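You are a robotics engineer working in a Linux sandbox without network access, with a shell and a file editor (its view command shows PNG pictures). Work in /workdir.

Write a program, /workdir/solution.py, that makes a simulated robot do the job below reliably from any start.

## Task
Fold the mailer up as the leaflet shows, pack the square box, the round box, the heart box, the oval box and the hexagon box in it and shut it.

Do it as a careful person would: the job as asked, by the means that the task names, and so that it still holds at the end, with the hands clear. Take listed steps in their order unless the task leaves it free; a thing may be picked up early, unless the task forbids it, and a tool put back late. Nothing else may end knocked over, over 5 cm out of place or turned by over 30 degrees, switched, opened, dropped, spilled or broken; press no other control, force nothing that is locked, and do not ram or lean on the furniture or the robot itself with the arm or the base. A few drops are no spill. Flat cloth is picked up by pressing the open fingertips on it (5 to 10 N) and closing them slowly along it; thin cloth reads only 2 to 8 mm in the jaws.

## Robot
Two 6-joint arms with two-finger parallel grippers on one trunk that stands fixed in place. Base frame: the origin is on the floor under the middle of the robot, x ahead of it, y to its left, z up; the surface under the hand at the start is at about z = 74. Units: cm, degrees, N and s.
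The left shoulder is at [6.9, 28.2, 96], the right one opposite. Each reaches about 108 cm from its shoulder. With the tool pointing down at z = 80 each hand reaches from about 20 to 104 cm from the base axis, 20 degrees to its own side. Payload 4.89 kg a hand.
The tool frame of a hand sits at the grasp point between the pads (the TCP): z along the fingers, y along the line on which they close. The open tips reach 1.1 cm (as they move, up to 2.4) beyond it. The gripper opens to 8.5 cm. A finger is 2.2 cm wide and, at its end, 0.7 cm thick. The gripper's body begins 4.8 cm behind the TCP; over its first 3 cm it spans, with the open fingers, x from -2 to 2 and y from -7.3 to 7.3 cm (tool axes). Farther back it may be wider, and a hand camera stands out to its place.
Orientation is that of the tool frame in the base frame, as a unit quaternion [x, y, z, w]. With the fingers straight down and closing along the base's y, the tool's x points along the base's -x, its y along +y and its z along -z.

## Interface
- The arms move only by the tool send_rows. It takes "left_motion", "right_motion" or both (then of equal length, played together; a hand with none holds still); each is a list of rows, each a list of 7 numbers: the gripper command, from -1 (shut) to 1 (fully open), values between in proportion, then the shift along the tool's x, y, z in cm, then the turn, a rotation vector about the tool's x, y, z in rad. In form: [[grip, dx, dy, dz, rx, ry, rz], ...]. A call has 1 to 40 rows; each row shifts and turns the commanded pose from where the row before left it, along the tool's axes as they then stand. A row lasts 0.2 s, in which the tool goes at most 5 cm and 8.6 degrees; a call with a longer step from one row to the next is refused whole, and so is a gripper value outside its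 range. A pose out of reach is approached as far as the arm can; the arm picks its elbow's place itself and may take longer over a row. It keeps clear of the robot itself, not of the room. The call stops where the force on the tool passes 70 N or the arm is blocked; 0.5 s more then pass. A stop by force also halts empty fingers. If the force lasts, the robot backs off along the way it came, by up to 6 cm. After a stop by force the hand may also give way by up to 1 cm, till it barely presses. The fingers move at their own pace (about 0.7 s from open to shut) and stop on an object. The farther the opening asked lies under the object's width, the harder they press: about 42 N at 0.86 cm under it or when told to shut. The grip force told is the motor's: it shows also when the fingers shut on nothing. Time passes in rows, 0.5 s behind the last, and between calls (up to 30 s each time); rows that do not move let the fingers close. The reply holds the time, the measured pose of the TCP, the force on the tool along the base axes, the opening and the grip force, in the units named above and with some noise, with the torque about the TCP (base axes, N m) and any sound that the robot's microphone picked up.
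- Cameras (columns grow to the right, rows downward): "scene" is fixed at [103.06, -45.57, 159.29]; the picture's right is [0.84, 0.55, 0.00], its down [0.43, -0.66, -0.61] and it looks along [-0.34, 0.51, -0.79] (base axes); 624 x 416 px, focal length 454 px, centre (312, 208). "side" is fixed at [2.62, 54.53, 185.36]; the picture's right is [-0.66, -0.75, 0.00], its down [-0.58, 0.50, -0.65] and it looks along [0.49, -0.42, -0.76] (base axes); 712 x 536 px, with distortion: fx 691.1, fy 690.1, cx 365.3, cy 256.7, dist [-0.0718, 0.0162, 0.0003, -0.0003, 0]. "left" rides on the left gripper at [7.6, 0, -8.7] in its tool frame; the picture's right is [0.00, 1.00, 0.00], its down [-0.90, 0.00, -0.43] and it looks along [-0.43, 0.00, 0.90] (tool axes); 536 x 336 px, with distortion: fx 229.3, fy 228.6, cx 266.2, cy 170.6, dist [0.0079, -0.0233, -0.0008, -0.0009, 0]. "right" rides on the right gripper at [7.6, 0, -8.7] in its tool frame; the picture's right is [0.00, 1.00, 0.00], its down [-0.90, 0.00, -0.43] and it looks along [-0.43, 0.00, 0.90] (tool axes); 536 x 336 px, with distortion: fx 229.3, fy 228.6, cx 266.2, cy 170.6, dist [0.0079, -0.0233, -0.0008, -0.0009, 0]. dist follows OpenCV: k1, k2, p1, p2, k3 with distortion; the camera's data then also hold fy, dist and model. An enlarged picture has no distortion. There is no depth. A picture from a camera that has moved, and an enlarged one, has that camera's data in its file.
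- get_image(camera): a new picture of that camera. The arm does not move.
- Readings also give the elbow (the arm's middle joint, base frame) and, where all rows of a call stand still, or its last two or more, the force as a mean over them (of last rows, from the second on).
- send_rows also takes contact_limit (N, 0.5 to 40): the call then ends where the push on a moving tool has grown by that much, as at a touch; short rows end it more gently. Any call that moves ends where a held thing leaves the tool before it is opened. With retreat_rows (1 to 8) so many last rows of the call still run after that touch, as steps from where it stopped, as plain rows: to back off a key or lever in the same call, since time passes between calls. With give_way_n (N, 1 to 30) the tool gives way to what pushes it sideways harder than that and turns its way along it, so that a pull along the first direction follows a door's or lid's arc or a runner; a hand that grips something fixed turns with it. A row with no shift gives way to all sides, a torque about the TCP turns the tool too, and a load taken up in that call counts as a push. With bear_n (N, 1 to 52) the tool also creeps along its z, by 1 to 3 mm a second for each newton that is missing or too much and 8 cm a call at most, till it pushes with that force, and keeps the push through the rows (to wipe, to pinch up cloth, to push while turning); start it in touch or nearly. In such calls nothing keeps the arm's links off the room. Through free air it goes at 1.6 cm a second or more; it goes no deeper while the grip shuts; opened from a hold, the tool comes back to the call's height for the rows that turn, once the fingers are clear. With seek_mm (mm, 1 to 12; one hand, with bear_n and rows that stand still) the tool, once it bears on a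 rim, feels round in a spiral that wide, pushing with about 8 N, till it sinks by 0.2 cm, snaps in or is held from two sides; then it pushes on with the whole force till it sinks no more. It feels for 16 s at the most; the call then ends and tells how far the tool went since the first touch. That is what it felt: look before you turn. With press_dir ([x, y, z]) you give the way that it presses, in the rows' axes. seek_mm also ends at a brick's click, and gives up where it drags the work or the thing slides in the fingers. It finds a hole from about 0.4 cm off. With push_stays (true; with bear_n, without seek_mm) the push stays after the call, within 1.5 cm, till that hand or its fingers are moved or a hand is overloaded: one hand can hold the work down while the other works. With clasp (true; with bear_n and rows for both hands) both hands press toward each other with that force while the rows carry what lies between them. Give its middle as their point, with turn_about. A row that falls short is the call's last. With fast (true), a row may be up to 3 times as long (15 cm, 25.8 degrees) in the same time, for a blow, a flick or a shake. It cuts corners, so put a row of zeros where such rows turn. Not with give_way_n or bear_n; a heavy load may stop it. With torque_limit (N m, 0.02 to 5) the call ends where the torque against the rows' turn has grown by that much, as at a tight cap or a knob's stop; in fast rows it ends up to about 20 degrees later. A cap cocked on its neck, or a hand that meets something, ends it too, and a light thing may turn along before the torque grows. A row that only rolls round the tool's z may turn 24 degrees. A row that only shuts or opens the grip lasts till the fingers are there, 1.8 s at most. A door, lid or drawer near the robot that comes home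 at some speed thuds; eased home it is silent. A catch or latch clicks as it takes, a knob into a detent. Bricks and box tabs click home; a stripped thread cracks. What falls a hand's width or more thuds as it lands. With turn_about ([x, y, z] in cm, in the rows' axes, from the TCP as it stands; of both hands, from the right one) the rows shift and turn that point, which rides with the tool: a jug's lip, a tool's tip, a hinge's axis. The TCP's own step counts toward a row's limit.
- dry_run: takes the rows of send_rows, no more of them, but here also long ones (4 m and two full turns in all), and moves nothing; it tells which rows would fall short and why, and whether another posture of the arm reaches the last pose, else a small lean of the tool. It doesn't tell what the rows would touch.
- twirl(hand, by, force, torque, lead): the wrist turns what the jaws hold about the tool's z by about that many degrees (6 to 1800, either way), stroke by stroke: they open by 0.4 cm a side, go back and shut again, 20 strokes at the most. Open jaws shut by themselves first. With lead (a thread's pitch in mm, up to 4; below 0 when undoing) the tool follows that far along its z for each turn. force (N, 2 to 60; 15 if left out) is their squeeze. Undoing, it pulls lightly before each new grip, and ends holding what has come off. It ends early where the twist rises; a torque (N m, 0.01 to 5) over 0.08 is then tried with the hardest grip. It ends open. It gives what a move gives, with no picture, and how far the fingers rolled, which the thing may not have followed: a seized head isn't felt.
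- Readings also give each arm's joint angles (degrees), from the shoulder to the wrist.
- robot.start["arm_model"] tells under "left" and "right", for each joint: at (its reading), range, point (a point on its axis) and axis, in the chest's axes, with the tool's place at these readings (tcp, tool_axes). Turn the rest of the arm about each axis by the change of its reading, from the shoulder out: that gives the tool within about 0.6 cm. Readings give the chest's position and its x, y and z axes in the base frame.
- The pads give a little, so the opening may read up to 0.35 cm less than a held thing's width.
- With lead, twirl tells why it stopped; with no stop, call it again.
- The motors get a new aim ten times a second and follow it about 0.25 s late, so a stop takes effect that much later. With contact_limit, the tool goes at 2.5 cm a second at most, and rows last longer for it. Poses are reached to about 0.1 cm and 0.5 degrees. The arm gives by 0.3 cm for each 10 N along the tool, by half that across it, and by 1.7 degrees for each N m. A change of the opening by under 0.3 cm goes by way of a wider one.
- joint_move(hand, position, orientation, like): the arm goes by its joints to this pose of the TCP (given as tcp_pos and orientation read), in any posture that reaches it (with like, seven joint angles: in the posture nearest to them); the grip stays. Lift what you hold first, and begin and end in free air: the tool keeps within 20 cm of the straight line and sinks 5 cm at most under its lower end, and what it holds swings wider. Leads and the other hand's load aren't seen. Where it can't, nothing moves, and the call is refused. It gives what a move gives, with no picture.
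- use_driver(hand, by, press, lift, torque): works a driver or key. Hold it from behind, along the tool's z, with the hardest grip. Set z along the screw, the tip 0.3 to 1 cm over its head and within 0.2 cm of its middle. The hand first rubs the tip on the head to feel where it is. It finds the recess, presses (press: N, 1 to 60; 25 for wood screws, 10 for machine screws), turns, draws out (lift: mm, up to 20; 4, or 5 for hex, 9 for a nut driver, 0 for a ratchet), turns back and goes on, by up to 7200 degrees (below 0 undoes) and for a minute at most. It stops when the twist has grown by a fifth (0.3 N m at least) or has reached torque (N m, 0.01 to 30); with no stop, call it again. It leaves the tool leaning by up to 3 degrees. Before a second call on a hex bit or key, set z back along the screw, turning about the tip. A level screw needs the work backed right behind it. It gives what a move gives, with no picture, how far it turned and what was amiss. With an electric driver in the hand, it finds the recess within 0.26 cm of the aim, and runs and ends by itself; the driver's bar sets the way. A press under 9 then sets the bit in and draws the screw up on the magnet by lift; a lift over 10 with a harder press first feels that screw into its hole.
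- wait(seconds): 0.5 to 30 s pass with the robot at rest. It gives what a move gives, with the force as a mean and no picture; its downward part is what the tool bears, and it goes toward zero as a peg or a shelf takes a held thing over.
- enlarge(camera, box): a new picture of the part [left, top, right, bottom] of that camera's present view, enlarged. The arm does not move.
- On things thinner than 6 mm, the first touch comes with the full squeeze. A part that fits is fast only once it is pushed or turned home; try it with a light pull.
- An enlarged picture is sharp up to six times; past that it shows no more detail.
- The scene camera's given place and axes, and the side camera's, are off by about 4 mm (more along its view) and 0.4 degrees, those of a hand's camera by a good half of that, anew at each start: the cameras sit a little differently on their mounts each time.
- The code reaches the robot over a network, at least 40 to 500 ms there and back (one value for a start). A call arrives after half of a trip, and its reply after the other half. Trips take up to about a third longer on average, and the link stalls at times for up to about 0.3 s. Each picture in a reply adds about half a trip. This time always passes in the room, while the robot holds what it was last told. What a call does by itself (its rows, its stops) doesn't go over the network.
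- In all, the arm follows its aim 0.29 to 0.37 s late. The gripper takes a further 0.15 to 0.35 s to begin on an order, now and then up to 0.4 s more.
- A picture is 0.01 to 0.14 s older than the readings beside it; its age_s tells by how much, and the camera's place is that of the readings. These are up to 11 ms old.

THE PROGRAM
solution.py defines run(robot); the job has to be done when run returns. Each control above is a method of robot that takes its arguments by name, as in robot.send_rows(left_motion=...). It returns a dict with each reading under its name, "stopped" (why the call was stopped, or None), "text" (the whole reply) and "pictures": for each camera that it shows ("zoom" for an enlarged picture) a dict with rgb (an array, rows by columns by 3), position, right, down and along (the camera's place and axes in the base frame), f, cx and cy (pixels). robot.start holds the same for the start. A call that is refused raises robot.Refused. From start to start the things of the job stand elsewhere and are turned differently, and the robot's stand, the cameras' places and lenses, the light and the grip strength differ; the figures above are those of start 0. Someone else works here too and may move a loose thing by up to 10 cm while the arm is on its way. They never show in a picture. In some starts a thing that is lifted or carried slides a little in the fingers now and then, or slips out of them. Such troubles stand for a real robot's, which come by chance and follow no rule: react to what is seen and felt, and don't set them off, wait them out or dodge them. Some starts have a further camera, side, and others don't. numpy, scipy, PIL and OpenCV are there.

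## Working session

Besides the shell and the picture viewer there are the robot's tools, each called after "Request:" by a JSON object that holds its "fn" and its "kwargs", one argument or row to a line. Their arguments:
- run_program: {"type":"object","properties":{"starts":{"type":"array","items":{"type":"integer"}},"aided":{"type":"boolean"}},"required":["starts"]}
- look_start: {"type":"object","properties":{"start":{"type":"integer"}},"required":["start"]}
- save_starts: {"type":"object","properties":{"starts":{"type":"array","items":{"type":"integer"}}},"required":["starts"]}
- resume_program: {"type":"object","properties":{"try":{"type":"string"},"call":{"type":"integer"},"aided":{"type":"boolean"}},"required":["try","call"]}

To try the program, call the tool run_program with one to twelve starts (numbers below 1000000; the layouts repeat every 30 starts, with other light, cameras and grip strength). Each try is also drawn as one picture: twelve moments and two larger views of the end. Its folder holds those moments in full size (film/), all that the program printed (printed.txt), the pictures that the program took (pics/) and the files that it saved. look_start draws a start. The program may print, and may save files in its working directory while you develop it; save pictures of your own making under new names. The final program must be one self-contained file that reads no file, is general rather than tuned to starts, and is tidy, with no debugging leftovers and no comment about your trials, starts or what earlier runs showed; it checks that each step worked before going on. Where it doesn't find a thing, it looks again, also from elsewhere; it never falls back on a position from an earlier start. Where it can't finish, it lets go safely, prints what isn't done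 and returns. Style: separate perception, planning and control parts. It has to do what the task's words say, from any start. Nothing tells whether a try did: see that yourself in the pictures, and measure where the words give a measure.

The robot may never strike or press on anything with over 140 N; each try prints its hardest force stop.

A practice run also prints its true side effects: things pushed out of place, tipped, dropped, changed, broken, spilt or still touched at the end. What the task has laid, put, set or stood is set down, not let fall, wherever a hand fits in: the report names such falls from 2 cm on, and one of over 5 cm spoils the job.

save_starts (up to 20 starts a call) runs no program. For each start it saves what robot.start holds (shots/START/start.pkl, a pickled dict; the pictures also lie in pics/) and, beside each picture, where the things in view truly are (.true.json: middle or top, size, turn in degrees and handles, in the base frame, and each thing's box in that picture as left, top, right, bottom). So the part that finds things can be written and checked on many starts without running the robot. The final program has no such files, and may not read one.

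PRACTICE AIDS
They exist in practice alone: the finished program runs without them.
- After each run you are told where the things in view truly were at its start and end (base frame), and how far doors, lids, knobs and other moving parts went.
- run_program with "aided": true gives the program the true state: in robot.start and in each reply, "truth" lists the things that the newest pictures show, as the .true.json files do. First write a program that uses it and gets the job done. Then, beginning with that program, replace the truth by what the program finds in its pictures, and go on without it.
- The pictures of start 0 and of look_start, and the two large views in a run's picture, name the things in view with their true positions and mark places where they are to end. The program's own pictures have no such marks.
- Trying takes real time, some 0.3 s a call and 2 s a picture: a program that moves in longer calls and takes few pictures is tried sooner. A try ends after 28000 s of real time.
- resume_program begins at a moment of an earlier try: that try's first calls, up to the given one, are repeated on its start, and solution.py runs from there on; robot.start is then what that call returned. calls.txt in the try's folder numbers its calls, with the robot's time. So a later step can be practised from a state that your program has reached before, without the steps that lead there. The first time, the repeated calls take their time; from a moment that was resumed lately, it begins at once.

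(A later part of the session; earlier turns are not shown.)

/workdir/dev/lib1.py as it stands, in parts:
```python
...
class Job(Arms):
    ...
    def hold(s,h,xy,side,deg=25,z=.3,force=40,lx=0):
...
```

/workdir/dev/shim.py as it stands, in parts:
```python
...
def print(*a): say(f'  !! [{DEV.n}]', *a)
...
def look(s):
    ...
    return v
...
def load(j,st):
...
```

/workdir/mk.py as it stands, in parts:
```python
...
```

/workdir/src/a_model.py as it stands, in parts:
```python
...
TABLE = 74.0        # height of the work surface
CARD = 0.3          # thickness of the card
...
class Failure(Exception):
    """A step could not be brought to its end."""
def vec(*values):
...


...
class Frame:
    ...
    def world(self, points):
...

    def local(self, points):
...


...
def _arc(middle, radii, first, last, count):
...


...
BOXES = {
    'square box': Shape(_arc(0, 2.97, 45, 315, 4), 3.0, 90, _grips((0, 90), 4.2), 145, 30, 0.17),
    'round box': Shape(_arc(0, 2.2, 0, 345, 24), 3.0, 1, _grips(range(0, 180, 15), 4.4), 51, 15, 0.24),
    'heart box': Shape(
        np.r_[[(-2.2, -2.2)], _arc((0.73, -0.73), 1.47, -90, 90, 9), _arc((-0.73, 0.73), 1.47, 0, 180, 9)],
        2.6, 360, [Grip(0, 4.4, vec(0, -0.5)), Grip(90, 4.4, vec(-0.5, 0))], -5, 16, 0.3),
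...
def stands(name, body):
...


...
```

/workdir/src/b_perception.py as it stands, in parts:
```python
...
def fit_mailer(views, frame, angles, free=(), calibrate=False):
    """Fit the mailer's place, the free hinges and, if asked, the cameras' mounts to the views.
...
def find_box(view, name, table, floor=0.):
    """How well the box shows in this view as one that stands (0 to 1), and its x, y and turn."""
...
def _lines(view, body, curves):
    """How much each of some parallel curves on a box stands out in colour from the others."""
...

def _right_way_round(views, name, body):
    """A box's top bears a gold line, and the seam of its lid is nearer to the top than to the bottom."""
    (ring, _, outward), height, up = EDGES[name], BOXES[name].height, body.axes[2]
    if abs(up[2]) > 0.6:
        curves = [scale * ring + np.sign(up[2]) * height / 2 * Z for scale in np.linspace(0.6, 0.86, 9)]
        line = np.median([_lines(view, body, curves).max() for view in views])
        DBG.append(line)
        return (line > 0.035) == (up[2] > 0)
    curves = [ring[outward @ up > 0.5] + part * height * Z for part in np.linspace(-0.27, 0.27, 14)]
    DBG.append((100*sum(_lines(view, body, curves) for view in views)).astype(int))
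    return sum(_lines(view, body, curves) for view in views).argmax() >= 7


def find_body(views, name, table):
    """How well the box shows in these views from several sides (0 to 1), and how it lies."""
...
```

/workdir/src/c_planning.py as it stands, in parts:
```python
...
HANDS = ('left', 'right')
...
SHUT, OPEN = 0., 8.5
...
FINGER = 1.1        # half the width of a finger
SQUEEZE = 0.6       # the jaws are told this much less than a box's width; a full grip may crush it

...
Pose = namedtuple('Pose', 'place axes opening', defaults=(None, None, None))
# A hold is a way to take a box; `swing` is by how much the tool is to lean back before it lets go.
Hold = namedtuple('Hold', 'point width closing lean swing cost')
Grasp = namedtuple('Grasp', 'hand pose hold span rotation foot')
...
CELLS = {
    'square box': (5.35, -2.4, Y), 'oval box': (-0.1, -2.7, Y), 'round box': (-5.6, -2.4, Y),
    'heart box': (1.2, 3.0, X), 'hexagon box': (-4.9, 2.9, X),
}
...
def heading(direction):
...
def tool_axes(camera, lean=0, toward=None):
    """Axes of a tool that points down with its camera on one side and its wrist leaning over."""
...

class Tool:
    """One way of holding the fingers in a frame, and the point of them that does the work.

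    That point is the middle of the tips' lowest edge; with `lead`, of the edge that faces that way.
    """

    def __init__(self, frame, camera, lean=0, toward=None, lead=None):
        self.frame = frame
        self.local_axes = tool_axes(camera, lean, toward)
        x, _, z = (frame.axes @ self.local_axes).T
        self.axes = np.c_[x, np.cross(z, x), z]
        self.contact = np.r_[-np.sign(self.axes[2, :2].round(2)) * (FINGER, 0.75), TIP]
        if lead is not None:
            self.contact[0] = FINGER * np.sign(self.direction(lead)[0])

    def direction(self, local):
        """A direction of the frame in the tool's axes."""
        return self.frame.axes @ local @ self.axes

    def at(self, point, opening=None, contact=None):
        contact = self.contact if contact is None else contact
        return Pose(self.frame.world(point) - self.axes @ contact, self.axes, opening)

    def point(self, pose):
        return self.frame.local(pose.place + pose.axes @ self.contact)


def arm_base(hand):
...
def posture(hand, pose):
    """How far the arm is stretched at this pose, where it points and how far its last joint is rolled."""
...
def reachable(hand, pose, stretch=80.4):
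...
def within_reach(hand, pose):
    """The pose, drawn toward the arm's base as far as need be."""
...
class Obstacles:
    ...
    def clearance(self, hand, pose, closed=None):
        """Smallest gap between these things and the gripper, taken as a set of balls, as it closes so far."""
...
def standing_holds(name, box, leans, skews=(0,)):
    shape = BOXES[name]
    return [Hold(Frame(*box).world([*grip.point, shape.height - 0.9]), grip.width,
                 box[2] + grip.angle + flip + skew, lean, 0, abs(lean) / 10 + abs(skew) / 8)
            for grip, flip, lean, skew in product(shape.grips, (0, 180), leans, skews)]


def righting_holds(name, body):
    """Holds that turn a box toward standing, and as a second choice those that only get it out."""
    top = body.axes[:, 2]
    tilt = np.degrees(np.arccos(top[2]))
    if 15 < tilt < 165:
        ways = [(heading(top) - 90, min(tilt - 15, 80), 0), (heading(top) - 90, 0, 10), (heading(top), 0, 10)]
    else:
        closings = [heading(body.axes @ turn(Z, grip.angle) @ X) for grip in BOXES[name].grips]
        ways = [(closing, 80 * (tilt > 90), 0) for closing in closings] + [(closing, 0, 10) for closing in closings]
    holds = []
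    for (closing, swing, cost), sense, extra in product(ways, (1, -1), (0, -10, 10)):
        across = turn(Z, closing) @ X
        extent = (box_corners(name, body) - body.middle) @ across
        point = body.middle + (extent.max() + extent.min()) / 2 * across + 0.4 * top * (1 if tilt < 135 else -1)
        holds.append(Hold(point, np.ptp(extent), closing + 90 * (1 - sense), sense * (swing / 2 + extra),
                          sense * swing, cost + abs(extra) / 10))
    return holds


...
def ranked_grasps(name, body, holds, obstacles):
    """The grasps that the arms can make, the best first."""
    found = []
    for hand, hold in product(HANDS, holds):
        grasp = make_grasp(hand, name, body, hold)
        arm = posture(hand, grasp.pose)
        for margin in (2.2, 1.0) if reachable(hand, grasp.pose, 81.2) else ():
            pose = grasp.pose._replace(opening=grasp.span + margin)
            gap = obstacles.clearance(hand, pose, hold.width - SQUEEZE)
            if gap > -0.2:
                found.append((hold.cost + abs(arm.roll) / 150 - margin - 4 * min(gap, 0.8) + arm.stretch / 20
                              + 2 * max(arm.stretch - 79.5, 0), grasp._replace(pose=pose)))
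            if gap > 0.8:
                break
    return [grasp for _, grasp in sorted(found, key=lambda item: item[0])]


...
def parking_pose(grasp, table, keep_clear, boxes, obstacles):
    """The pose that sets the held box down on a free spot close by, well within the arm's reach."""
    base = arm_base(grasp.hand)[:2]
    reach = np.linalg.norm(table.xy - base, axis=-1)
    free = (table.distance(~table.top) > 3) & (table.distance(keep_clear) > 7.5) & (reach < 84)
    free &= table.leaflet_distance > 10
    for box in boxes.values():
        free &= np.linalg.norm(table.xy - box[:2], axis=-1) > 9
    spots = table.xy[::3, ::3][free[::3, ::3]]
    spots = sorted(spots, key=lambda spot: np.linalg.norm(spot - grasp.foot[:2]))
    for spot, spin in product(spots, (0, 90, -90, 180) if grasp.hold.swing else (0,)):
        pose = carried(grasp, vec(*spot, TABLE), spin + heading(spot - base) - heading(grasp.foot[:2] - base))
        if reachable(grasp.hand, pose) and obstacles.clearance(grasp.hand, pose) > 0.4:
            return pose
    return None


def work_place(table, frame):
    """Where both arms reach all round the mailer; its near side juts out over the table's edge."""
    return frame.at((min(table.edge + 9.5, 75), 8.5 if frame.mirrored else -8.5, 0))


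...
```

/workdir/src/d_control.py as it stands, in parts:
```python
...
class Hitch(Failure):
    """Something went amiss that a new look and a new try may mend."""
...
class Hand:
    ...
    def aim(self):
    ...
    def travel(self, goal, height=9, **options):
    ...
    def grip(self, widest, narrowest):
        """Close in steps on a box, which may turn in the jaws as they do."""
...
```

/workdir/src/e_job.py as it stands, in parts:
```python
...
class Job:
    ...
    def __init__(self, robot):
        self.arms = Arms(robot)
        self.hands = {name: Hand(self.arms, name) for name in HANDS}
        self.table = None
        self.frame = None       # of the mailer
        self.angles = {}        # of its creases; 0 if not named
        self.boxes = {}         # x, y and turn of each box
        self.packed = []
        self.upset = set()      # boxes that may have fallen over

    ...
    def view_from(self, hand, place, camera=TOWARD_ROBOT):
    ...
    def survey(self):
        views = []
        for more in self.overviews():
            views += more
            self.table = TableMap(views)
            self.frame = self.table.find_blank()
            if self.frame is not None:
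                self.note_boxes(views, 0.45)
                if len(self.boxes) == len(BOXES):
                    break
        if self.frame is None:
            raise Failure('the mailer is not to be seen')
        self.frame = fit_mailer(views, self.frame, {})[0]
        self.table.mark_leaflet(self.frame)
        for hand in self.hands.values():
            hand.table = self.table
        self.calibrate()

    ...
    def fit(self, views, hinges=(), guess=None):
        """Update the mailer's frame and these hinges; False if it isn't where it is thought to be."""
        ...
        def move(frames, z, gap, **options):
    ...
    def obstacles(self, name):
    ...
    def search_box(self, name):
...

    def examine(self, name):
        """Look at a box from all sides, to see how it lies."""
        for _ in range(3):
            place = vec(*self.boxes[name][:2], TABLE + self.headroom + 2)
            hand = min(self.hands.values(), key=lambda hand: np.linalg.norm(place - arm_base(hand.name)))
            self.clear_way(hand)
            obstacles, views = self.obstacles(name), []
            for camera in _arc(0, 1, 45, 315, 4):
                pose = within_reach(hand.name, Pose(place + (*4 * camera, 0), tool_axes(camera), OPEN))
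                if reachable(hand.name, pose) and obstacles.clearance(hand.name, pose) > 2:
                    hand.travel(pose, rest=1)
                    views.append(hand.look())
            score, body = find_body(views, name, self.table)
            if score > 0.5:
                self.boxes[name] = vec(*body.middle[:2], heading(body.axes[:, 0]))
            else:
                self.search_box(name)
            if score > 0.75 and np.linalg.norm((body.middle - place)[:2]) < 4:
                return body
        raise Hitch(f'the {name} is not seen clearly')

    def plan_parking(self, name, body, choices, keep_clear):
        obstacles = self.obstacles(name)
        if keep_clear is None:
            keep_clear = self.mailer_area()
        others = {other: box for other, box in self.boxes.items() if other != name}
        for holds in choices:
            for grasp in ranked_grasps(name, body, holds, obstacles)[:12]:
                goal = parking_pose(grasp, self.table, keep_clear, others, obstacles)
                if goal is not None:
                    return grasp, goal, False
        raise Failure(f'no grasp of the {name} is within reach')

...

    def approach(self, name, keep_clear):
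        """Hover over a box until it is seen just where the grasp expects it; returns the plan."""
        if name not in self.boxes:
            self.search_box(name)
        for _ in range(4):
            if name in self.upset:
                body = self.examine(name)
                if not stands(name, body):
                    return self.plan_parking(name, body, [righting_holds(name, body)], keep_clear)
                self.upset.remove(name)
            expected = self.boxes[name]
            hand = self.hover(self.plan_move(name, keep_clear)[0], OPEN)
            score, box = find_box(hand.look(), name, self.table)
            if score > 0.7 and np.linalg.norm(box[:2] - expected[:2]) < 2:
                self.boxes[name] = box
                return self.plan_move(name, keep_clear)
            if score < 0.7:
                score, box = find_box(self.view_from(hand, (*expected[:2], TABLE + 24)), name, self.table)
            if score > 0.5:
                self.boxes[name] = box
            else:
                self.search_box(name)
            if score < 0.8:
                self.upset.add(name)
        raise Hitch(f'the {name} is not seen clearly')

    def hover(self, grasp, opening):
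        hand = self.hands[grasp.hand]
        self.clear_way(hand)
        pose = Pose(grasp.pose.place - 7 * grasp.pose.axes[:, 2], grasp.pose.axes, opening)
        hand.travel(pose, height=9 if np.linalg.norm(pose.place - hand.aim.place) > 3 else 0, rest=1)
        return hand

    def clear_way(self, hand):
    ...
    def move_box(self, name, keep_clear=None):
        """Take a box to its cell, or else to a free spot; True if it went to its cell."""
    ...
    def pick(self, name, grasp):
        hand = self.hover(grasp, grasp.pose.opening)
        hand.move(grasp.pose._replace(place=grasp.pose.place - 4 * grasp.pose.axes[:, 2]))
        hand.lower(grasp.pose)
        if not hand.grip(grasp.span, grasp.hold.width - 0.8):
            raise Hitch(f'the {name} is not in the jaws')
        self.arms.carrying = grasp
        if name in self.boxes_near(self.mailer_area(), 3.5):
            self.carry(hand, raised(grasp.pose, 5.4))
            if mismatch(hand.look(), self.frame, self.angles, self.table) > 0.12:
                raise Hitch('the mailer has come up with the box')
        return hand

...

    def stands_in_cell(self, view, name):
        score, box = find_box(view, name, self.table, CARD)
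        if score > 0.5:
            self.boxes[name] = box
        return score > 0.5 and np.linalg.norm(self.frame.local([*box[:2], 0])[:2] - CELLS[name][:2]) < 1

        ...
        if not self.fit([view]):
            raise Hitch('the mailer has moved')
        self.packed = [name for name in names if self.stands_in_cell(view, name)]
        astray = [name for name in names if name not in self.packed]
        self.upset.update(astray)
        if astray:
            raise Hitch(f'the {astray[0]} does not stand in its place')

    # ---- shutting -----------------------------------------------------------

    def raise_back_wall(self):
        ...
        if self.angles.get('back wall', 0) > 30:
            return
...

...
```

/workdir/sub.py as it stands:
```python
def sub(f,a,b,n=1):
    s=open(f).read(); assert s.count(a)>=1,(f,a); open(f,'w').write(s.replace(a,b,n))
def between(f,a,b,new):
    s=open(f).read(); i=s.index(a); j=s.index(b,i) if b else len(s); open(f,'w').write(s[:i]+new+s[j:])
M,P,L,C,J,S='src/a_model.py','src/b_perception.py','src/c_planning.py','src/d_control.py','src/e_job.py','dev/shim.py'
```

```bash
cd /workdir && d=$(ls -d runs/058*18*); awk '/^\[25[12]\]/,/^\[30[0-9]\]/' $d/log.txt | cut -c1-200 | head -70; awk '/^\[46[45]\]/,/^\[467\]/' $d/log.txt | cut -c1-260
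```

```text
[252] 676 r23 p=[14.33 -8.86 10.12] e=[-0.03 -0.2  -0.3 ] F=[-1.09 -0.42  1.1 ] o=6.44/0
[253] 677 r1 p=[14.32 -8.87  7.11] e=[-0.04 -0.21 -0.31] F=[-0.51  0.39  0.9 ] o=6.44/0
[254] 679 r8 p=[14.33 -8.86  3.1 ] e=[-0.03 -0.2  -0.32] F=[0.5  0.21 0.5 ] o=6.44/0
[255] 681 r1 p=[14.35 -8.96  3.14] e=[-0.01 -0.3  -0.28] F=[ 0.7   0.21 -0.1 ] o=4.11/17
[256] 683 r4 p=[14.32 -8.86  8.42] e=[-0.04 -0.2  -0.31] F=[ 0.59  0.31 -0.2 ] o=4.11/17
[257] 685 r5 p=[ 13.82 -14.34   8.43] e=[ 0.05 -0.23 -0.3 ] F=[ 0.4  -0.19 -0.3 ] o=4.11/17
[258] 690 r20 p=[ 13.65 -14.3    3.11] e=[-0.11 -0.2   0.18] F=[ 0.21 -0.3   0.9 ] o=4.11/17 stopped in row 20 (right hand): the force on the tool changed by as much as was asked; the commanded pose n
[259] 692 r1 p=[ 13.65 -14.3    3.11] e=[0. 0. 0.] F=[0.98 0.82 0.5 ] o=4.85/0
[260] 694 r5 p=[ 13.73 -14.31  10.06] e=[ 0.08 -0.01 -0.05] F=[0.6  0.21 0.5 ] o=4.85/0
[261] 698 r17 p=[ 16.27 -11.06  10.98] e=[ 0.1   0.   -0.02] F=[0.59 0.41 0.1 ] o=8.53/0
[263] 703 r15 p=[ 10.63 -11.17  11.02] e=[0.12 0.   0.02] F=[ 0.21 -0.3   0.  ] o=8.53/0
[265] 707 r15 p=[ 10.75 -16.86  11.04] e=[ 0.13 -0.03  0.04] F=[ 0.31 -0.59  0.6 ] o=8.53/0
[267] 712 r15 p=[ 16.37 -16.76  10.95] e=[ 0.09 -0.04 -0.05] F=[ 0.42 -0.89 -0.1 ] o=8.53/0
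   BODY [262, 264, 266, 268] square box 0.92 [ 13.27 -14.09   2.19] top=[ 0.91 -0.42  0.01] [-0.03  0.06  0.09] 90
[269] 720 r23 p=[ 13.71 -14.3   10.45] e=[ 0.08 -0.05  0.03] F=[-0.42  0.89 -0.4 ] o=6.46/0
[270] 721 r1 p=[ 13.77 -14.28   7.48] e=[ 0.14 -0.03  0.06] F=[-0.4   0.19  0.2 ] o=6.46/0
[271] 724 r8 p=[ 13.7  -14.38   3.41] e=[ 0.06 -0.13 -0.01] F=[ 0.19  0.4  -0.2 ] o=6.46/0
[272] 725 r1 p=[ 13.7  -14.37   3.42] e=[ 0.06 -0.12  0.  ] F=[ 0.02 -0.8   0.1 ] o=4.15/17
[273] 727 r4 p=[ 13.75 -14.37   8.77] e=[ 0.11 -0.12  0.03] F=[ 0.41 -0.49  0.4 ] o=4.15/17
[274] 729 r5 p=[ 13.84 -14.21   8.74] e=[ 0.08 -0.1  -0.  ] F=[ 0.8  -0.18 -0.5 ] o=4.15/17
[275] 734 r20 p=[ 13.85 -14.19   3.4 ] e=[ 0.09 -0.08  0.46] F=[-1.19 -0.72  0.9 ] o=4.15/17 stopped in row 20 (right hand): the force on the tool changed by as much as was asked; the commanded pose n
[276] 736 r1 p=[ 13.85 -14.19   3.4 ] e=[0. 0. 0.] F=[ 0.  -0.1 -0.1] o=4.84/0
[277] 738 r5 p=[ 13.79 -14.1   10.41] e=[-0.06  0.09  0.01] F=[0.7  0.11 0.4 ] o=4.84/0
[278] 743 r17 p=[ 16.08 -11.06  11.05] e=[-0.09 -0.    0.05] F=[-0.32  0.89 -0.4 ] o=8.52/0
[280] 747 r15 p=[ 10.42 -11.19  10.98] e=[-0.09 -0.01 -0.02] F=[-0.3  -0.11 -1.6 ] o=8.52/0
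[282] 752 r15 p=[ 10.61 -16.83  11.03] e=[-0.01 -0.    0.03] F=[ 0.39  0.41 -0.5 ] o=8.52/0
[284] 756 r15 p=[ 16.22 -16.69  11.01] e=[-0.06  0.03  0.01] F=[ 0.18  1.2  -0.4 ] o=8.52/0
   BODY [279, 281, 283, 285] square box 0.92 [ 13.39 -13.94   2.18] top=[-0.91  0.43 -0.  ] [-0.01  0.01  0.08] 90
[286] 761 r9 p=[  8.43 -11.77   8.66] e=[-0.01 -0.03 -0.03] F=[ 0.8   0.12 -0.2 ] o=6.46/0
[287] 763 r1 p=[ 10.09 -12.46   6.34] e=[-0.03  0.02  0.02] F=[ 0.61 -0.59  0.1 ] o=6.46/0
[288] 765 r8 p=[ 12.33 -13.51   3.13] e=[-0.02 -0.04 -0.02] F=[-0.49 -0.31  0.9 ] o=6.46/0
[289] 767 r1 p=[ 12.34 -13.51   3.13] e=[-0.01 -0.04 -0.02] F=[ 0.11 -0.3  -0.1 ] o=4.16/17
[290] 769 r4 p=[ 12.37 -13.41   8.74] e=[ 0.02  0.06 -0.01] F=[-0.21  0.7  -0.2 ] o=4.16/17
[291] 774 r19 p=[ 14.59 -15.97   8.77] e=[-0.07  0.03  0.02] F=[ 0.4  -0.19 -0.4 ] o=4.16/17
[292] 779 r20 p=[ 14.63 -16.04   3.37] e=[-0.03 -0.04  0.42] F=[ 0.6   0.01 -0.1 ] o=4.16/17 stopped in row 20 (right hand): the force on the tool changed by as much as was asked; the commanded pose n
[293] 780 r1 p=[ 14.63 -16.04   3.37] e=[0. 0. 0.] F=[ 0.21 -0.4  -1.1 ] o=4.84/0
[294] 782 r5 p=[ 14.64 -16.05  10.39] e=[ 0.01 -0.01  0.02] F=[-1.01  0.68 -0.3 ] o=4.84/0
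[295] 789 r30 p=[ 17.76 -12.51  11.04] e=[0.06 0.02 0.04] F=[ 0.29  0.41 -0.4 ] o=8.53/0
[297] 794 r15 p=[ 12.13 -12.65  11.01] e=[ 0.09 -0.01  0.01] F=[ 0.5   0.21 -0.2 ] o=8.53/0
[299] 798 r15 p=[ 12.22 -18.36  11.08] e=[ 0.06 -0.06  0.08] F=[ 0.01 -0.7   0.  ] o=8.53/0
[301] 803 r15 p=[ 17.87 -18.18  11.07] e=[0.06 0.01 0.07] F=[ 0.21 -0.3   0.6 ] o=8.53/0
[465] 1202 r17 p=[  7.95 -13.21  10.89] e=[-0.2  -0.7   2.12] F=[ 0.   0.4 -0.7] o=6.71/0 right hand out of reach, approached as far as the arm can: row 14 (row 14: joint 3 at its end (1 is at the shoulder); short by 0.3 cm and 3.0 degrees)
  !! [466] pack the heart box: the right hand fell short of its aim
[467] 1205 l3 p=[-11.23  50.8   26.03] e=[ 0.01 -0.    0.  ] F=[-0.1  0.7 -0.6] o=8.54/0
```

```bash
cd /workdir && for s in 14 17 19; do d=$(ls -d runs/058*$s*); echo == $s; cat $d/printed.txt | cut -c1-200; done; d=$(ls -d runs/058*19*); grep -B3 "joint 3" $d/log.txt | cut -c1-170 | head -20; grep FIT $d/log.txt | tail -1; python3 -c "
import pickle,glob
s=pickle.load(open(glob.glob('shots/*/start.pkl')[0],'rb'))
for j in s['arm_model']['right']['joints'] if 'joints' in s['arm_model']['right'] else [s['arm_model']['right']]: print(j)"
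```

```text
== 14
DROP square box at [ 6.6  -6.53  8.9 ] -> [ 6.86 -4.42  2.4 ] tilt 90
  !! [242] pack the square box: forced drop
   BODY [250, 252, 254, 256] square box 0.60 [ 6.83 -4.59  2.52] top=[-0.04  1.   -0.05] [ 0.02 -0.16  0.12] 90
   BODY [258, 260, 262, 264] square box 0.63 [ 6.8  -4.56  2.56] top=[-0.04  1.   -0.03] [-0.02 -0.14  0.16] 90
   BODY [266, 268, 270, 272] square box 0.63 [ 6.79 -4.57  2.54] top=[-0.05  1.   -0.03] [-0.02 -0.14  0.14] 90
  !! [272] pack the square box: the square box is not seen clearly
   BODY [280, 282, 284, 286] square box 0.59 [ 6.81 -4.62  2.53] top=[-0.03  1.   -0.05] [ 0.02 -0.18  0.13] 90
   BODY [288, 290, 292, 294] square box 0.63 [ 6.76 -4.6   2.6 ] top=[-0.04  1.   -0.03] [-0.03 -0.15  0.2 ] 90
   BODY [296, 298, 300, 302] square box 0.63 [ 6.76 -4.6   2.54] top=[-0.04  1.   -0.04] [-0.03 -0.15  0.14] 90
  !! [302] pack the square box: the square box is not seen clearly
   BODY [310, 312, 314, 316] square box 0.59 [ 6.78 -4.59  2.54] top=[-0.04  1.   -0.04] [-0.01 -0.15  0.14] 90
   BODY [318, 320, 322, 324] square box 0.64 [ 6.75 -4.58  2.58] top=[-0.04  1.   -0.03] [-0.04 -0.15  0.18] 90
   BODY [326, 328, 330, 332] square box 0.64 [ 6.77 -4.6   2.55] top=[-0.03  1.   -0.03] [-0.02 -0.16  0.15] 90
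  !! [332] pack the square box: the square box is not seen clearly
GAVE UP pack the square box no success in 4 tries
DROP round box at [-0.16 25.5   8.67] -> [-0.23 27.46  2.2 ] tilt 90
  !! [347] pack the round box: forced drop
   BODY [355, 357, 359, 361] round box 0.86 [-0.25 27.36  2.22] top=[-0.    1.    0.03] [-0.03 -0.08  0.02] 90
   BODY [375, 377, 379, 381] round box 0.90 [ 0.01 33.27  1.48] top=[0.   0.02 1.  ] [ 0.04 -0.07 -0.02] 0
DROP heart box at [ 1.57 -5.93  8.53] -> [ 1.88 -4.53  1.9 ] tilt 90
  !! [408] pack the heart box: forced drop
   BODY [416, 418, 420, 422] heart box 0.67 [ 2.4  -4.49  2.89] top=[-0.03  0.99  0.12] [0.53 0.04 0.99] 90
   BODY [424, 426, 428, 430] heart box 0.74 [ 2.4  -4.47  2.85] top=[-0.06  0.99  0.11] [0.53 0.06 0.95] 90
   BODY [432, 434, 436, 438] heart box 0.74 [ 2.42 -4.5   2.84] top=[-0.07  0.99  0.09] [0.55 0.03 0.94] 90
  !! [438] pack the heart box: the heart box is not seen clearly
   BODY [446, 448, 450, 452] heart box 0.68 [ 2.46 -4.5   2.77] top=[-0.05  0.99  0.1 ] [0.56 0.03 0.87] 90
   BODY [454, 456, 458, 460] heart box 0.74 [ 2.52 -4.53  2.69] top=[-0.05  1.    0.07] [0.61 0.   0.79] 90
   BODY [462, 464, 466, 468] heart box 0.73 [ 2.45 -4.48  2.82] top=[-0.09  0.99  0.09] [0.54 0.05 0.92] 90
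  !! [468] pack the heart box: the heart box is not seen clearly
   BODY [476, 478, 480, 482] heart box 0.69 [ 2.49 -4.55  2.66] top=[-0.02  1.    0.06] [ 0.61 -0.02  0.76] 90
   BODY [484, 486, 488, 490] heart box 0.73 [ 2.47 -4.47  2.82] top=[-0.02  0.99  0.12] [0.58 0.05 0.92] 90
   BODY [492, 494, 496, 498] heart box 0.75 [ 2.47 -4.53  2.69] top=[-0.04  1.    0.07] [ 0.59 -0.01  0.79] 90
  !! [498] pack the heart box: the heart box is not seen clearly
GAVE UP pack the heart box no success in 4 tries
DROP oval box at [ 8.52 10.62  8.62] -> [ 8.25 10.25  2.1 ] tilt 16
  !! [513] pack the oval box: forced drop
   BODY [521, 523, 525, 527] oval box 0.92 [ 8.39 10.18  2.14] top=[-0.06 -0.3   0.95] [ 0.15 -0.04  0.04] 16
   BODY [542, 544, 546, 548] oval box 0.96 [18.03 -9.24  1.41] top=[-0.    0.01  1.  ] [-0.03 -0.02  0.01] 0
  !! [558] pack the oval box: the box does not go all the way down
   BODY [573, 575, 577, 579] oval box 0.96 [18.13 -9.33  1.43] top=[ 0.   -0.01  1.  ] [-0.03 -0.01  0.03] 0
  !! [589] pack the oval box: the box does not go all the way down
   BODY [604, 606, 608, 610] oval box 0.97 [18.19 -9.54  1.4 ] top=[ 0.01 -0.01  1.  ] [ 0.03 -0.02  0.  ] 0
  !! [620] pack the oval box: the box does not go all the way down
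GAVE UP pack the oval box no success in 4 tries
DROP hexagon box at [ 4.37 -6.47  8.97] -> [  3.55 -12.05   2.2 ] tilt 90
  !! [641] pack the hexagon box: forced drop
   BODY [649, 651, 653, 655] hexagon box 0.85 [  3.51 -12.09   2.19] top=[ 0.06  1.   -0.02] [-0.04 -0.03 -0.01] 90
   BODY [666, 668, 670, 672] hexagon box 0.89 [  2.85 -15.88   1.51] top=[ 0.03 -0.02  1.  ] [ 0.02 -0.02  0.01] 180
cpu 115 t 1895.6
== 17
DROP square box at [ 6.17 -8.91  8.7 ] -> [  6.35 -14.28   1.5 ] tilt 180
  !! [230] pack the square box: forced drop
   BODY [238, 240, 242, 244] square box 0.93 [  6.23 -14.28   1.62] top=[-0.03  0.   -1.  ] [-0.06  0.    0.12] 180
   BODY [255, 257, 259, 261] square box 0.91 [  6.33 -16.8    2.21] top=[-0.03  1.    0.  ] [-0.01 -0.02  0.11] 90
   BODY [272, 274, 276, 278] square box 0.92 [  6.35 -18.45   1.62] top=[0.02 0.   1.  ] [ 0.03 -0.06  0.12] 0
DROP round box at [-4.02 25.27  8.78] -> [-3.87 28.    2.2 ] tilt 90
  !! [305] pack the round box: forced drop
   BODY [313, 315, 317, 319] round box 0.90 [-3.73 27.72  2.27] top=[0.01 1.   0.01] [ 0.04 -0.15  0.07] 90
   BODY [333, 335, 337, 339] round box 0.89 [-2.94 34.44  1.56] top=[0.01 0.04 1.  ] [ 0.01 -0.02  0.06] 0
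DROP heart box at [-1.07 -6.8   8.58] -> [-1.51 -4.8   2.6 ] tilt 90
  !! [366] pack the heart box: forced drop
   BODY [374, 376, 378, 380] heart box 0.69 [-1.66 -5.01  1.82] top=[-0.06  1.    0.01] [-0.09 -0.06 -0.78] 90
   BODY [382, 384, 386, 388] heart box 0.71 [-1.67 -4.99  1.83] top=[-0.04  1.    0.01] [-0.1  -0.04 -0.77] 90
   BODY [390, 392, 394, 396] heart box 0.71 [-1.66 -5.02  1.78] top=[-0.04  1.    0.  ] [-0.08 -0.07 -0.82] 90
  !! [396] pack the heart box: the heart box is not seen clearly
   BODY [404, 406, 408, 410] heart box 0.71 [-1.65 -5.02  1.78] top=[-0.05  1.    0.  ] [-0.09 -0.07 -0.82] 90
   BODY [412, 414, 416, 418] heart box 0.71 [-1.65 -5.01  1.81] top=[-0.04  1.    0.  ] [-0.1  -0.06 -0.79] 90
   BODY [420, 422, 424, 426] heart box 0.71 [-1.65 -5.01  1.81] top=[-0.05  1.    0.01] [-0.09 -0.06 -0.79] 90
  !! [426] pack the heart box: the heart box is not seen clearly
   BODY [434, 436, 438, 440] heart box 0.71 [-1.65 -4.99  1.81] top=[-0.04  1.    0.01] [-0.08 -0.05 -0.79] 90
   BODY [442, 444, 446, 448] heart box 0.72 [-1.65 -5.    1.78] top=[-0.04  1.   -0.  ] [-0.08 -0.06 -0.82] 90
   BODY [450, 452, 454, 456] heart box 0.72 [-1.64 -5.    1.78] top=[-0.05  1.    0.01] [-0.08 -0.06 -0.82] 90
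  !! [456] pack the heart box: the heart box is not seen clearly
GAVE UP pack the heart box no success in 4 tries
  !! [466] pack the oval box: the oval box is not in the jaws
  !! [506] pack the oval box: the oval box is not seen clearly
  !! [545] pack the oval box: the oval box is not seen clearly
  !! [584] pack the oval box: the oval box is not seen clearly
GAVE UP pack the oval box no success in 4 tries
DROP hexagon box at [ 5.11 -5.78  8.97] -> [ 5.02 -5.29  5.5 ] tilt 19
  !! [598] pack the hexagon box: forced drop
   BODY [606, 608, 610, 612] hexagon box 0.87 [ 5.06 -5.33  5.5 ] top=[-0.    0.32  0.95] [ 0.03 -0.04 -0.  ] 19
   BODY [614, 616, 618, 620] hexagon box 0.89 [ 4.99 -5.3   5.57] top=[0.01 0.36 0.93] [-0.04 -0.02  0.07] 19
   BODY [634, 636, 638, 640] hexagon box 0.88 [  4.67 -15.4    1.54] top=[ 0.03 -0.01  1.  ] [ 0.03 -0.02  0.04] 0
  !! [654] pack the hexagon box: the round box does not stand in its place
   BODY [662, 664, 666, 668] round box 0.83 [-5.93 -2.3   2.04] top=[ 0.12 -0.04  0.99] [-0.11 -0.04  0.24] 0
  !! [673] pack the hexagon box: something is in the way of the fingers
   BODY [682, 684, 686, 688] round box 0.86 [-5.91 -2.27  1.98] top=[-0.01 -0.01  1.  ] [-0.04 -0.05  0.18] 0
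  !! [705] pack the hexagon box: the round box does not stand in its place
GAVE UP pack the hexagon box no success in 4 tries
cpu 123 t 1812.3
== 19
DROP square box at [ 4.69 -8.43  8.95] -> [  4.86 -10.26   2.1 ] tilt 90
  !! [244] pack the square box: forced drop
   BODY [252, 254, 256, 258] square box 0.87 [  4.89 -10.25   2.  ] top=[ 0.13 -0.99  0.  ] [ 0.    0.01 -0.1 ] 90
   BODY [272, 274, 276, 278] square box 0.94 [  4.42 -14.61   1.41] top=[0.01 0.   1.  ] [-0.02  0.06 -0.09] 0
DROP round box at [ 7.68 25.17  8.85] -> [ 8.   55.69  2.2 ] tilt 90
  !! [305] pack the round box: forced drop
   BODY [330, 332, 334, 336] round box 0.90 [ 7.82 55.66  2.18] top=[ 1.    0.08 -0.01] [-0.05 -0.02 -0.02] 90
  [337] left hand out of reach, approached as far as the arm can: row 17 (row 17: joint 3 at its end (1 is at the shoulder); short by 0.3 cm and 4.0 degrees)
  !! [338] pack the round box: the left hand fell short of its aim
   BODY [346, 348, 350, 352] round box 0.89 [ 7.87 55.63  2.2 ] top=[-1.   -0.08  0.02] [-0.04 -0.   -0.  ] 90
   BODY [363, 365, 367, 369] round box 0.89 [ 9.97 55.45  1.49] top=[0.02 0.   1.  ] [-0.03 -0.01 -0.01] 180
DROP heart box at [10.11 -8.73  8.53] -> [  9.82 -10.6    1.6 ] tilt 90
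  !! [396] pack the heart box: forced drop
   BODY [404, 406, 408, 410] heart box 0.94 [ 10.37 -10.36   2.14] top=[-0.31  0.95  0.01] [0.49 0.25 0.54] 90
   BODY [425, 427, 429] heart box 0.94 [10.29 33.04  1.31] top=[-0.    0.02  1.  ] [0.   0.85 0.01] 180
DROP oval box at [-2.58 23.52  8.69] -> [-3.78 21.79  2.1 ] tilt 90
  !! [455] pack the oval box: forced drop
   BODY [463, 465, 467, 469] oval box 0.94 [-3.93 21.73  2.18] top=[0.27 0.96 0.02] [-0.08  0.    0.08] 90
   BODY [483, 485, 487, 489] oval box 0.96 [-5.08 34.1   1.4 ] top=[0.02 0.01 1.  ] [-0.09 -0.02 -0.  ] 180
DROP hexagon box at [ 6.62 -5.96  8.92] -> [ 6.62 -4.93  5.6 ] tilt 23
  !! [516] pack the hexagon box: forced drop
   BODY [524, 526, 528, 530] hexagon box 0.85 [ 6.66 -5.03  5.46] top=[-0.1   0.36  0.93] [-0.02 -0.06 -0.14] 23
   BODY [532, 534, 536, 538] hexagon box 0.92 [ 6.67 -5.03  5.5 ] top=[-0.12  0.35  0.93] [-0.01 -0.07 -0.1 ] 23
   BODY [552, 554, 556, 558] hexagon box 0.87 [  7.32 -15.33   1.46] top=[ 0.03 -0.01  1.  ] [-0.01  0.03 -0.04] 0
  !! [572] pack the hexagon box: the round box does not stand in its place
   BODY [580, 582, 584, 586] round box 0.89 [-5.71 -2.32  1.91] top=[-0.08  0.08  0.99] [-0.15 -0.02  0.11] 180
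  !! [591] pack the hexagon box: something is in the way of the fingers
   BODY [599, 601, 603, 605] round box 0.90 [-5.68 -2.33  1.94] top=[-0.13  0.02  0.99] [-0.11 -0.02  0.14] 180
  !! [610] pack the hexagon box: something is in the way of the fingers
GAVE UP pack the hexagon box no success in 4 tries
cpu 88 t 1437.7
[333] 791 l15 p=[ 5.41 53.78 10.9 ] e=[ 0.03  0.26 -0.1 ] F=[-0.1 -0.3 -0.6] o=8.53/0
[335] 795 l15 p=[10.98 53.82 10.93] e=[-0.06  0.23 -0.07] F=[-0.2 -0.1  0. ] o=8.53/0
   BODY [330, 332, 334, 336] round box 0.90 [ 7.82 55.66  2.18] top=[ 1.    0.08 -0.01] [-0.05 -0.02 -0.02] 90
[337] 802 l21 p=[12.71 56.04 10.78] e=[-0.53 -0.1   2.14] F=[-0.61  0.49  0.1 ] o=6.61/0 left hand out of reach, approached as far as the arm can: row 17 (row 17: joint 3
   FIT [595, 596] q=0.94 [68.67 -9.31 -0.23] d=[ 0.01  0.01 -0.01] {} | fw=89 iw=85 l=0 lf=78 lfe=90 llw=100 rfe=90 rlw=97 wt=94 dM=[0.03 0.01] -0.8
{'at': [0.46, 17.07, 0.0, 88.74, 105.81, 90.01, 0.46], 'range': [[-170.0, 170.0], [-95.0, 112.0], [0.0, 0.0], [2.0, 164.0], [-66.0, 273.0], [-170.0, 170.0], [-175.0, 175.0]], 'point': [[6.0, -42.0, 0.0], [5.89, -28.2, 0.0], [5.89, -28.2, 0.0], [18.47, -41.2, 40.63], [56.19, -40.9, 29.95], [56.09, -28.2, 29.95], [66.09, -28.12, 19.95]], 'axis': [[0.0, 0.0, 1.0], [-0.008, 1.0, 0.0], [0.0, 0.0, 0.0], [-0.008, 1.0, 0.0], [0.008, -1.0, 0.0], [-1.0, -0.008, -0.0001], [0.0001, -0.0001, -1.0]], 'slides': [False, False, False, False, False, False, False], 'tcp': [66.09, -28.12, 5.74], 'tool_axes': [[-1.0, 0.0001, -0.0001], [0.0001, 1.0, -0.0001], [0.0001, -0.0001, -1.0]]}
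```

```bash
cd /workdir && grep -h "BOX" runs/056_start1[256]/log.txt runs/054*/log.txt | awk '{print $3,$5}' | sort | awk '{a[$1]=a[$1]" "$2} END{for(k in a) print k, substr(a[k],1,160)}'; cat tmp2.py
```

```text
hexagon  0.43 0.44 0.48 0.51 0.57 0.58 0.58 0.59 0.61 0.61 0.61 0.65 0.66 0.67 0.70 0.71 0.73 0.73 0.74 0.74 0.74 0.74 0.74 0.74 0.74 0.75 0.75 0.75 0.75 0.76 0.76 0.76
square  0.43 0.45 0.46 0.47 0.50 0.52 0.54 0.56 0.58 0.60 0.60 0.61 0.65 0.66 0.67 0.68 0.69 0.70 0.70 0.71 0.71 0.72 0.72 0.72 0.72 0.73 0.73 0.74 0.74 0.74 0.75 0.75
round  0.40 0.43 0.45 0.45 0.48 0.49 0.50 0.53 0.53 0.56 0.57 0.57 0.57 0.59 0.59 0.60 0.61 0.61 0.62 0.62 0.62 0.63 0.63 0.63 0.64 0.65 0.65 0.66 0.67 0.67 0.67 0.67
oval  0.40 0.41 0.41 0.44 0.50 0.51 0.53 0.55 0.60 0.61 0.62 0.63 0.63 0.64 0.65 0.66 0.66 0.67 0.69 0.71 0.72 0.73 0.75 0.76 0.77 0.78 0.78 0.79 0.79 0.80 0.80 0.80
heart  0.49 0.61 0.66 0.69 0.72 0.80 0.80 0.81 0.81 0.83 0.83 0.84 0.84 0.84 0.84 0.84 0.85 0.85 0.85 0.85 0.85 0.86 0.86 0.86 0.86 0.86 0.86 0.86 0.86 0.86 0.86 0.86
import tb
from tb import *
from tb import _right_way_round
tb.DBG=[]
for i,(d,name,vs,b,tilt,ov) in enumerate(pickle.load(open('dev/bodies.pkl','rb'))):
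    V=[]
    for x in vs:
        v=View.__new__(View); v.__dict__.update(x); v.pose=lambda p=x['pose']:p; V.append(v)
    b=Body(*b); r=_right_way_round(V,name,b); print(i,name,tilt,b.axes[:,2]*(1 if r else -1),np.round(tb.DBG[-1],3))
```

```bash
cd /workdir && cat > tmp1.py <<'EOF'
from sub import *
sub(P,"""        line = np.median([_lines(view, body, curves).max() for view in views])
        DBG.append(line)
        return (line > 0.035) == (up[2] > 0)
""","""        return (np.median([_lines(view, body, curves).max() for view in views]) > 0.025) == (up[2] > 0)
""")
sub(P,"    DBG.append((100*sum(_lines(view, body, curves) for view in views)).astype(int))\n","")
sub(L,"""# A hold is a way to take a box; `swing` is by how much the tool is to lean back before it lets go.
Hold = namedtuple('Hold', 'point width closing lean swing cost')""","""# A hold is a way to take a box.  Before it lets go, the tool leans back by `swing` and turns by one of `spins`.
Hold = namedtuple('Hold', 'point width closing lean cost swing spins', defaults=(0, (0,)))""")
sub(L,"box[2] + grip.angle + flip + skew, lean, 0, abs(lean) / 10 + abs(skew) / 8)","box[2] + grip.angle + flip + skew, lean, abs(lean) / 10 + abs(skew) / 8)")
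sub(L,"""                          sense * swing, cost + abs(extra) / 10))""","""                          cost + abs(extra) / 10, sense * swing, (0, 90, -90, 180) if swing else (90, -90, 0)))""")
sub(L,"product(spots, (0, 90, -90, 180) if grasp.hold.swing else (0,))","product(spots, grasp.hold.spins)")
sub(L,"""class Tool:
""","""def backed(pose, distance):
    return pose._replace(place=pose.place - distance * pose.axes[:, 2])


class Tool:
""")
sub(L,"""        arm = posture(hand, grasp.pose)
        for margin in (2.2, 1.0) if reachable(hand, grasp.pose, 81.2) else ():
""","""        if not (reachable(hand, grasp.pose, 81.2) and reachable(hand, backed(grasp.pose, HOVER), 82)):
            continue
        arm = posture(hand, grasp.pose)
        for margin in (2.2, 1.0):
""")
sub(L,"""SQUEEZE = 0.6 ""","""HOVER = 7           # from this far off, a box is looked at before it is grasped
SQUEEZE = 0.6 """)
sub(L,"""def work_place(table, frame):""","""def poses_around(hand, place, obstacles):
    \"\"\"Poses from which a hand's camera sees what lies under a place, from up to four sides.\"\"\"
    for camera in _arc(0, 1, 45, 315, 4):
        for distance in (4, 9, 14):
            pose = within_reach(hand, Pose(place + (*distance * camera, 0), tool_axes(camera), OPEN))
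            if reachable(hand, pose) and obstacles.clearance(hand, pose) > 2:
                yield pose
                break


def work_place(table, frame):""")
between(J,"    def examine(self, name):","    def plan_parking","""    def examine(self, name):
        \"\"\"Look at a box from all sides, to see how it lies.\"\"\"
        for _ in range(3):
            if name not in self.boxes:
                self.search_box(name)
            place = vec(*self.boxes[name][:2], TABLE + self.headroom + 2)
            hand = self.hands[min(HANDS, key=lambda hand: np.linalg.norm(place - arm_base(hand)))]
            self.clear_way(hand)
            views = []
            for pose in poses_around(hand.name, place, self.obstacles(name)):
                hand.travel(pose, rest=1)
                views.append(hand.look())
            score, body = find_body(views, name, self.table)
            if score < 0.5:
                del self.boxes[name]
                continue
            self.boxes[name] = vec(*body.middle[:2], heading(body.axes[:, 0]))
            if np.linalg.norm((body.middle - place)[:2]) < 4:
                if stands(name, body):
                    self.upset.discard(name)
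                return body
        raise Hitch(f'the {name} is not seen clearly')

""")
between(J,"    def approach(self, name, keep_clear):","            expected = self.boxes[name]","""    def approach(self, name, keep_clear):
        \"\"\"Hover over a box until it is seen just where the grasp expects it; returns the plan.\"\"\"
        for _ in range(4):
            if name in self.upset:
                body = self.examine(name)
                if not stands(name, body):
                    return self.plan_parking(name, body, [righting_holds(name, body)], keep_clear)
""")
sub(J,"""        hand.travel(pose, height=9 if np""","""        hand.travel(pose, height=9 if np""")
sub(J,"Pose(grasp.pose.place - 7 * grasp.pose.axes[:, 2], grasp.pose.axes, opening)","backed(grasp.pose, HOVER)._replace(opening=opening)")
sub(J,"hand.move(grasp.pose._replace(place=grasp.pose.place - 4 * grasp.pose.axes[:, 2]))","hand.move(backed(grasp.pose, 4))")
between(J,"    def stands_in_cell(self, view, name):","    # ---- shutting","""    def stands_in_cell(self, name):
        if name in self.upset:
            self.examine(name)
        offset = self.frame.local([*self.boxes[name][:2], 0])[:2] - CELLS[name][:2]
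        return name not in self.upset and np.linalg.norm(offset) < 1

    def pack(self, names):
        \"\"\"Bring those of the boxes to their cells that are not there yet, and see that all stand well.\"\"\"
        for name in names:
            if name not in self.packed and not any(self.stands_in_cell(name) or self.move_box(name) for _ in range(6)):
                raise Failure(f'the {name} cannot be brought to its place')
        hand = min(self.hands.values(), key=lambda hand: np.linalg.norm(hand.aim.place - self.frame.origin))
        view = self.view_from(hand, self.frame.world((3, 2, 22)))
        if not self.fit([view]):
            raise Hitch('the mailer has moved')
        for name in names:
            score, box = find_box(view, name, self.table, CARD)
            if score > 0.5:
                self.boxes[name] = box
            if score < 0.5 or not self.stands_in_cell(name):
                self.upset.add(name)
        self.packed = [name for name in names if self.stands_in_cell(name)]
        if self.packed != names:
            raise Hitch('a box does not stand in its place')

""")
EOF
python3 tmp1.py; grep -n "self.boxes.pop\|def search_box" -A3 src/e_job.py | head -20
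```

```text
400:    def search_box(self, name):
401:        self.boxes.pop(name, None)
402-        for views in self.overviews():
403-            self.note_boxes(views, 0.45)
404-            if name in self.boxes:
```

```bash
cd /workdir && cat > tmp1.py <<'EOF'
from sub import *
sub(J,"""        self.frame = fit_mailer(views, self.frame, {})[0]
""","""        self.upset = set(BOXES) - set(self.boxes)
        self.frame = fit_mailer(views, self.frame, {})[0]
""")
sub(J,"# boxes that may have fallen over","# boxes that are lost or may have fallen over")
EOF
python3 tmp1.py; python3 mk.py exp=dev/x5.py until=9 tries=4
```

```text
(no output)
```

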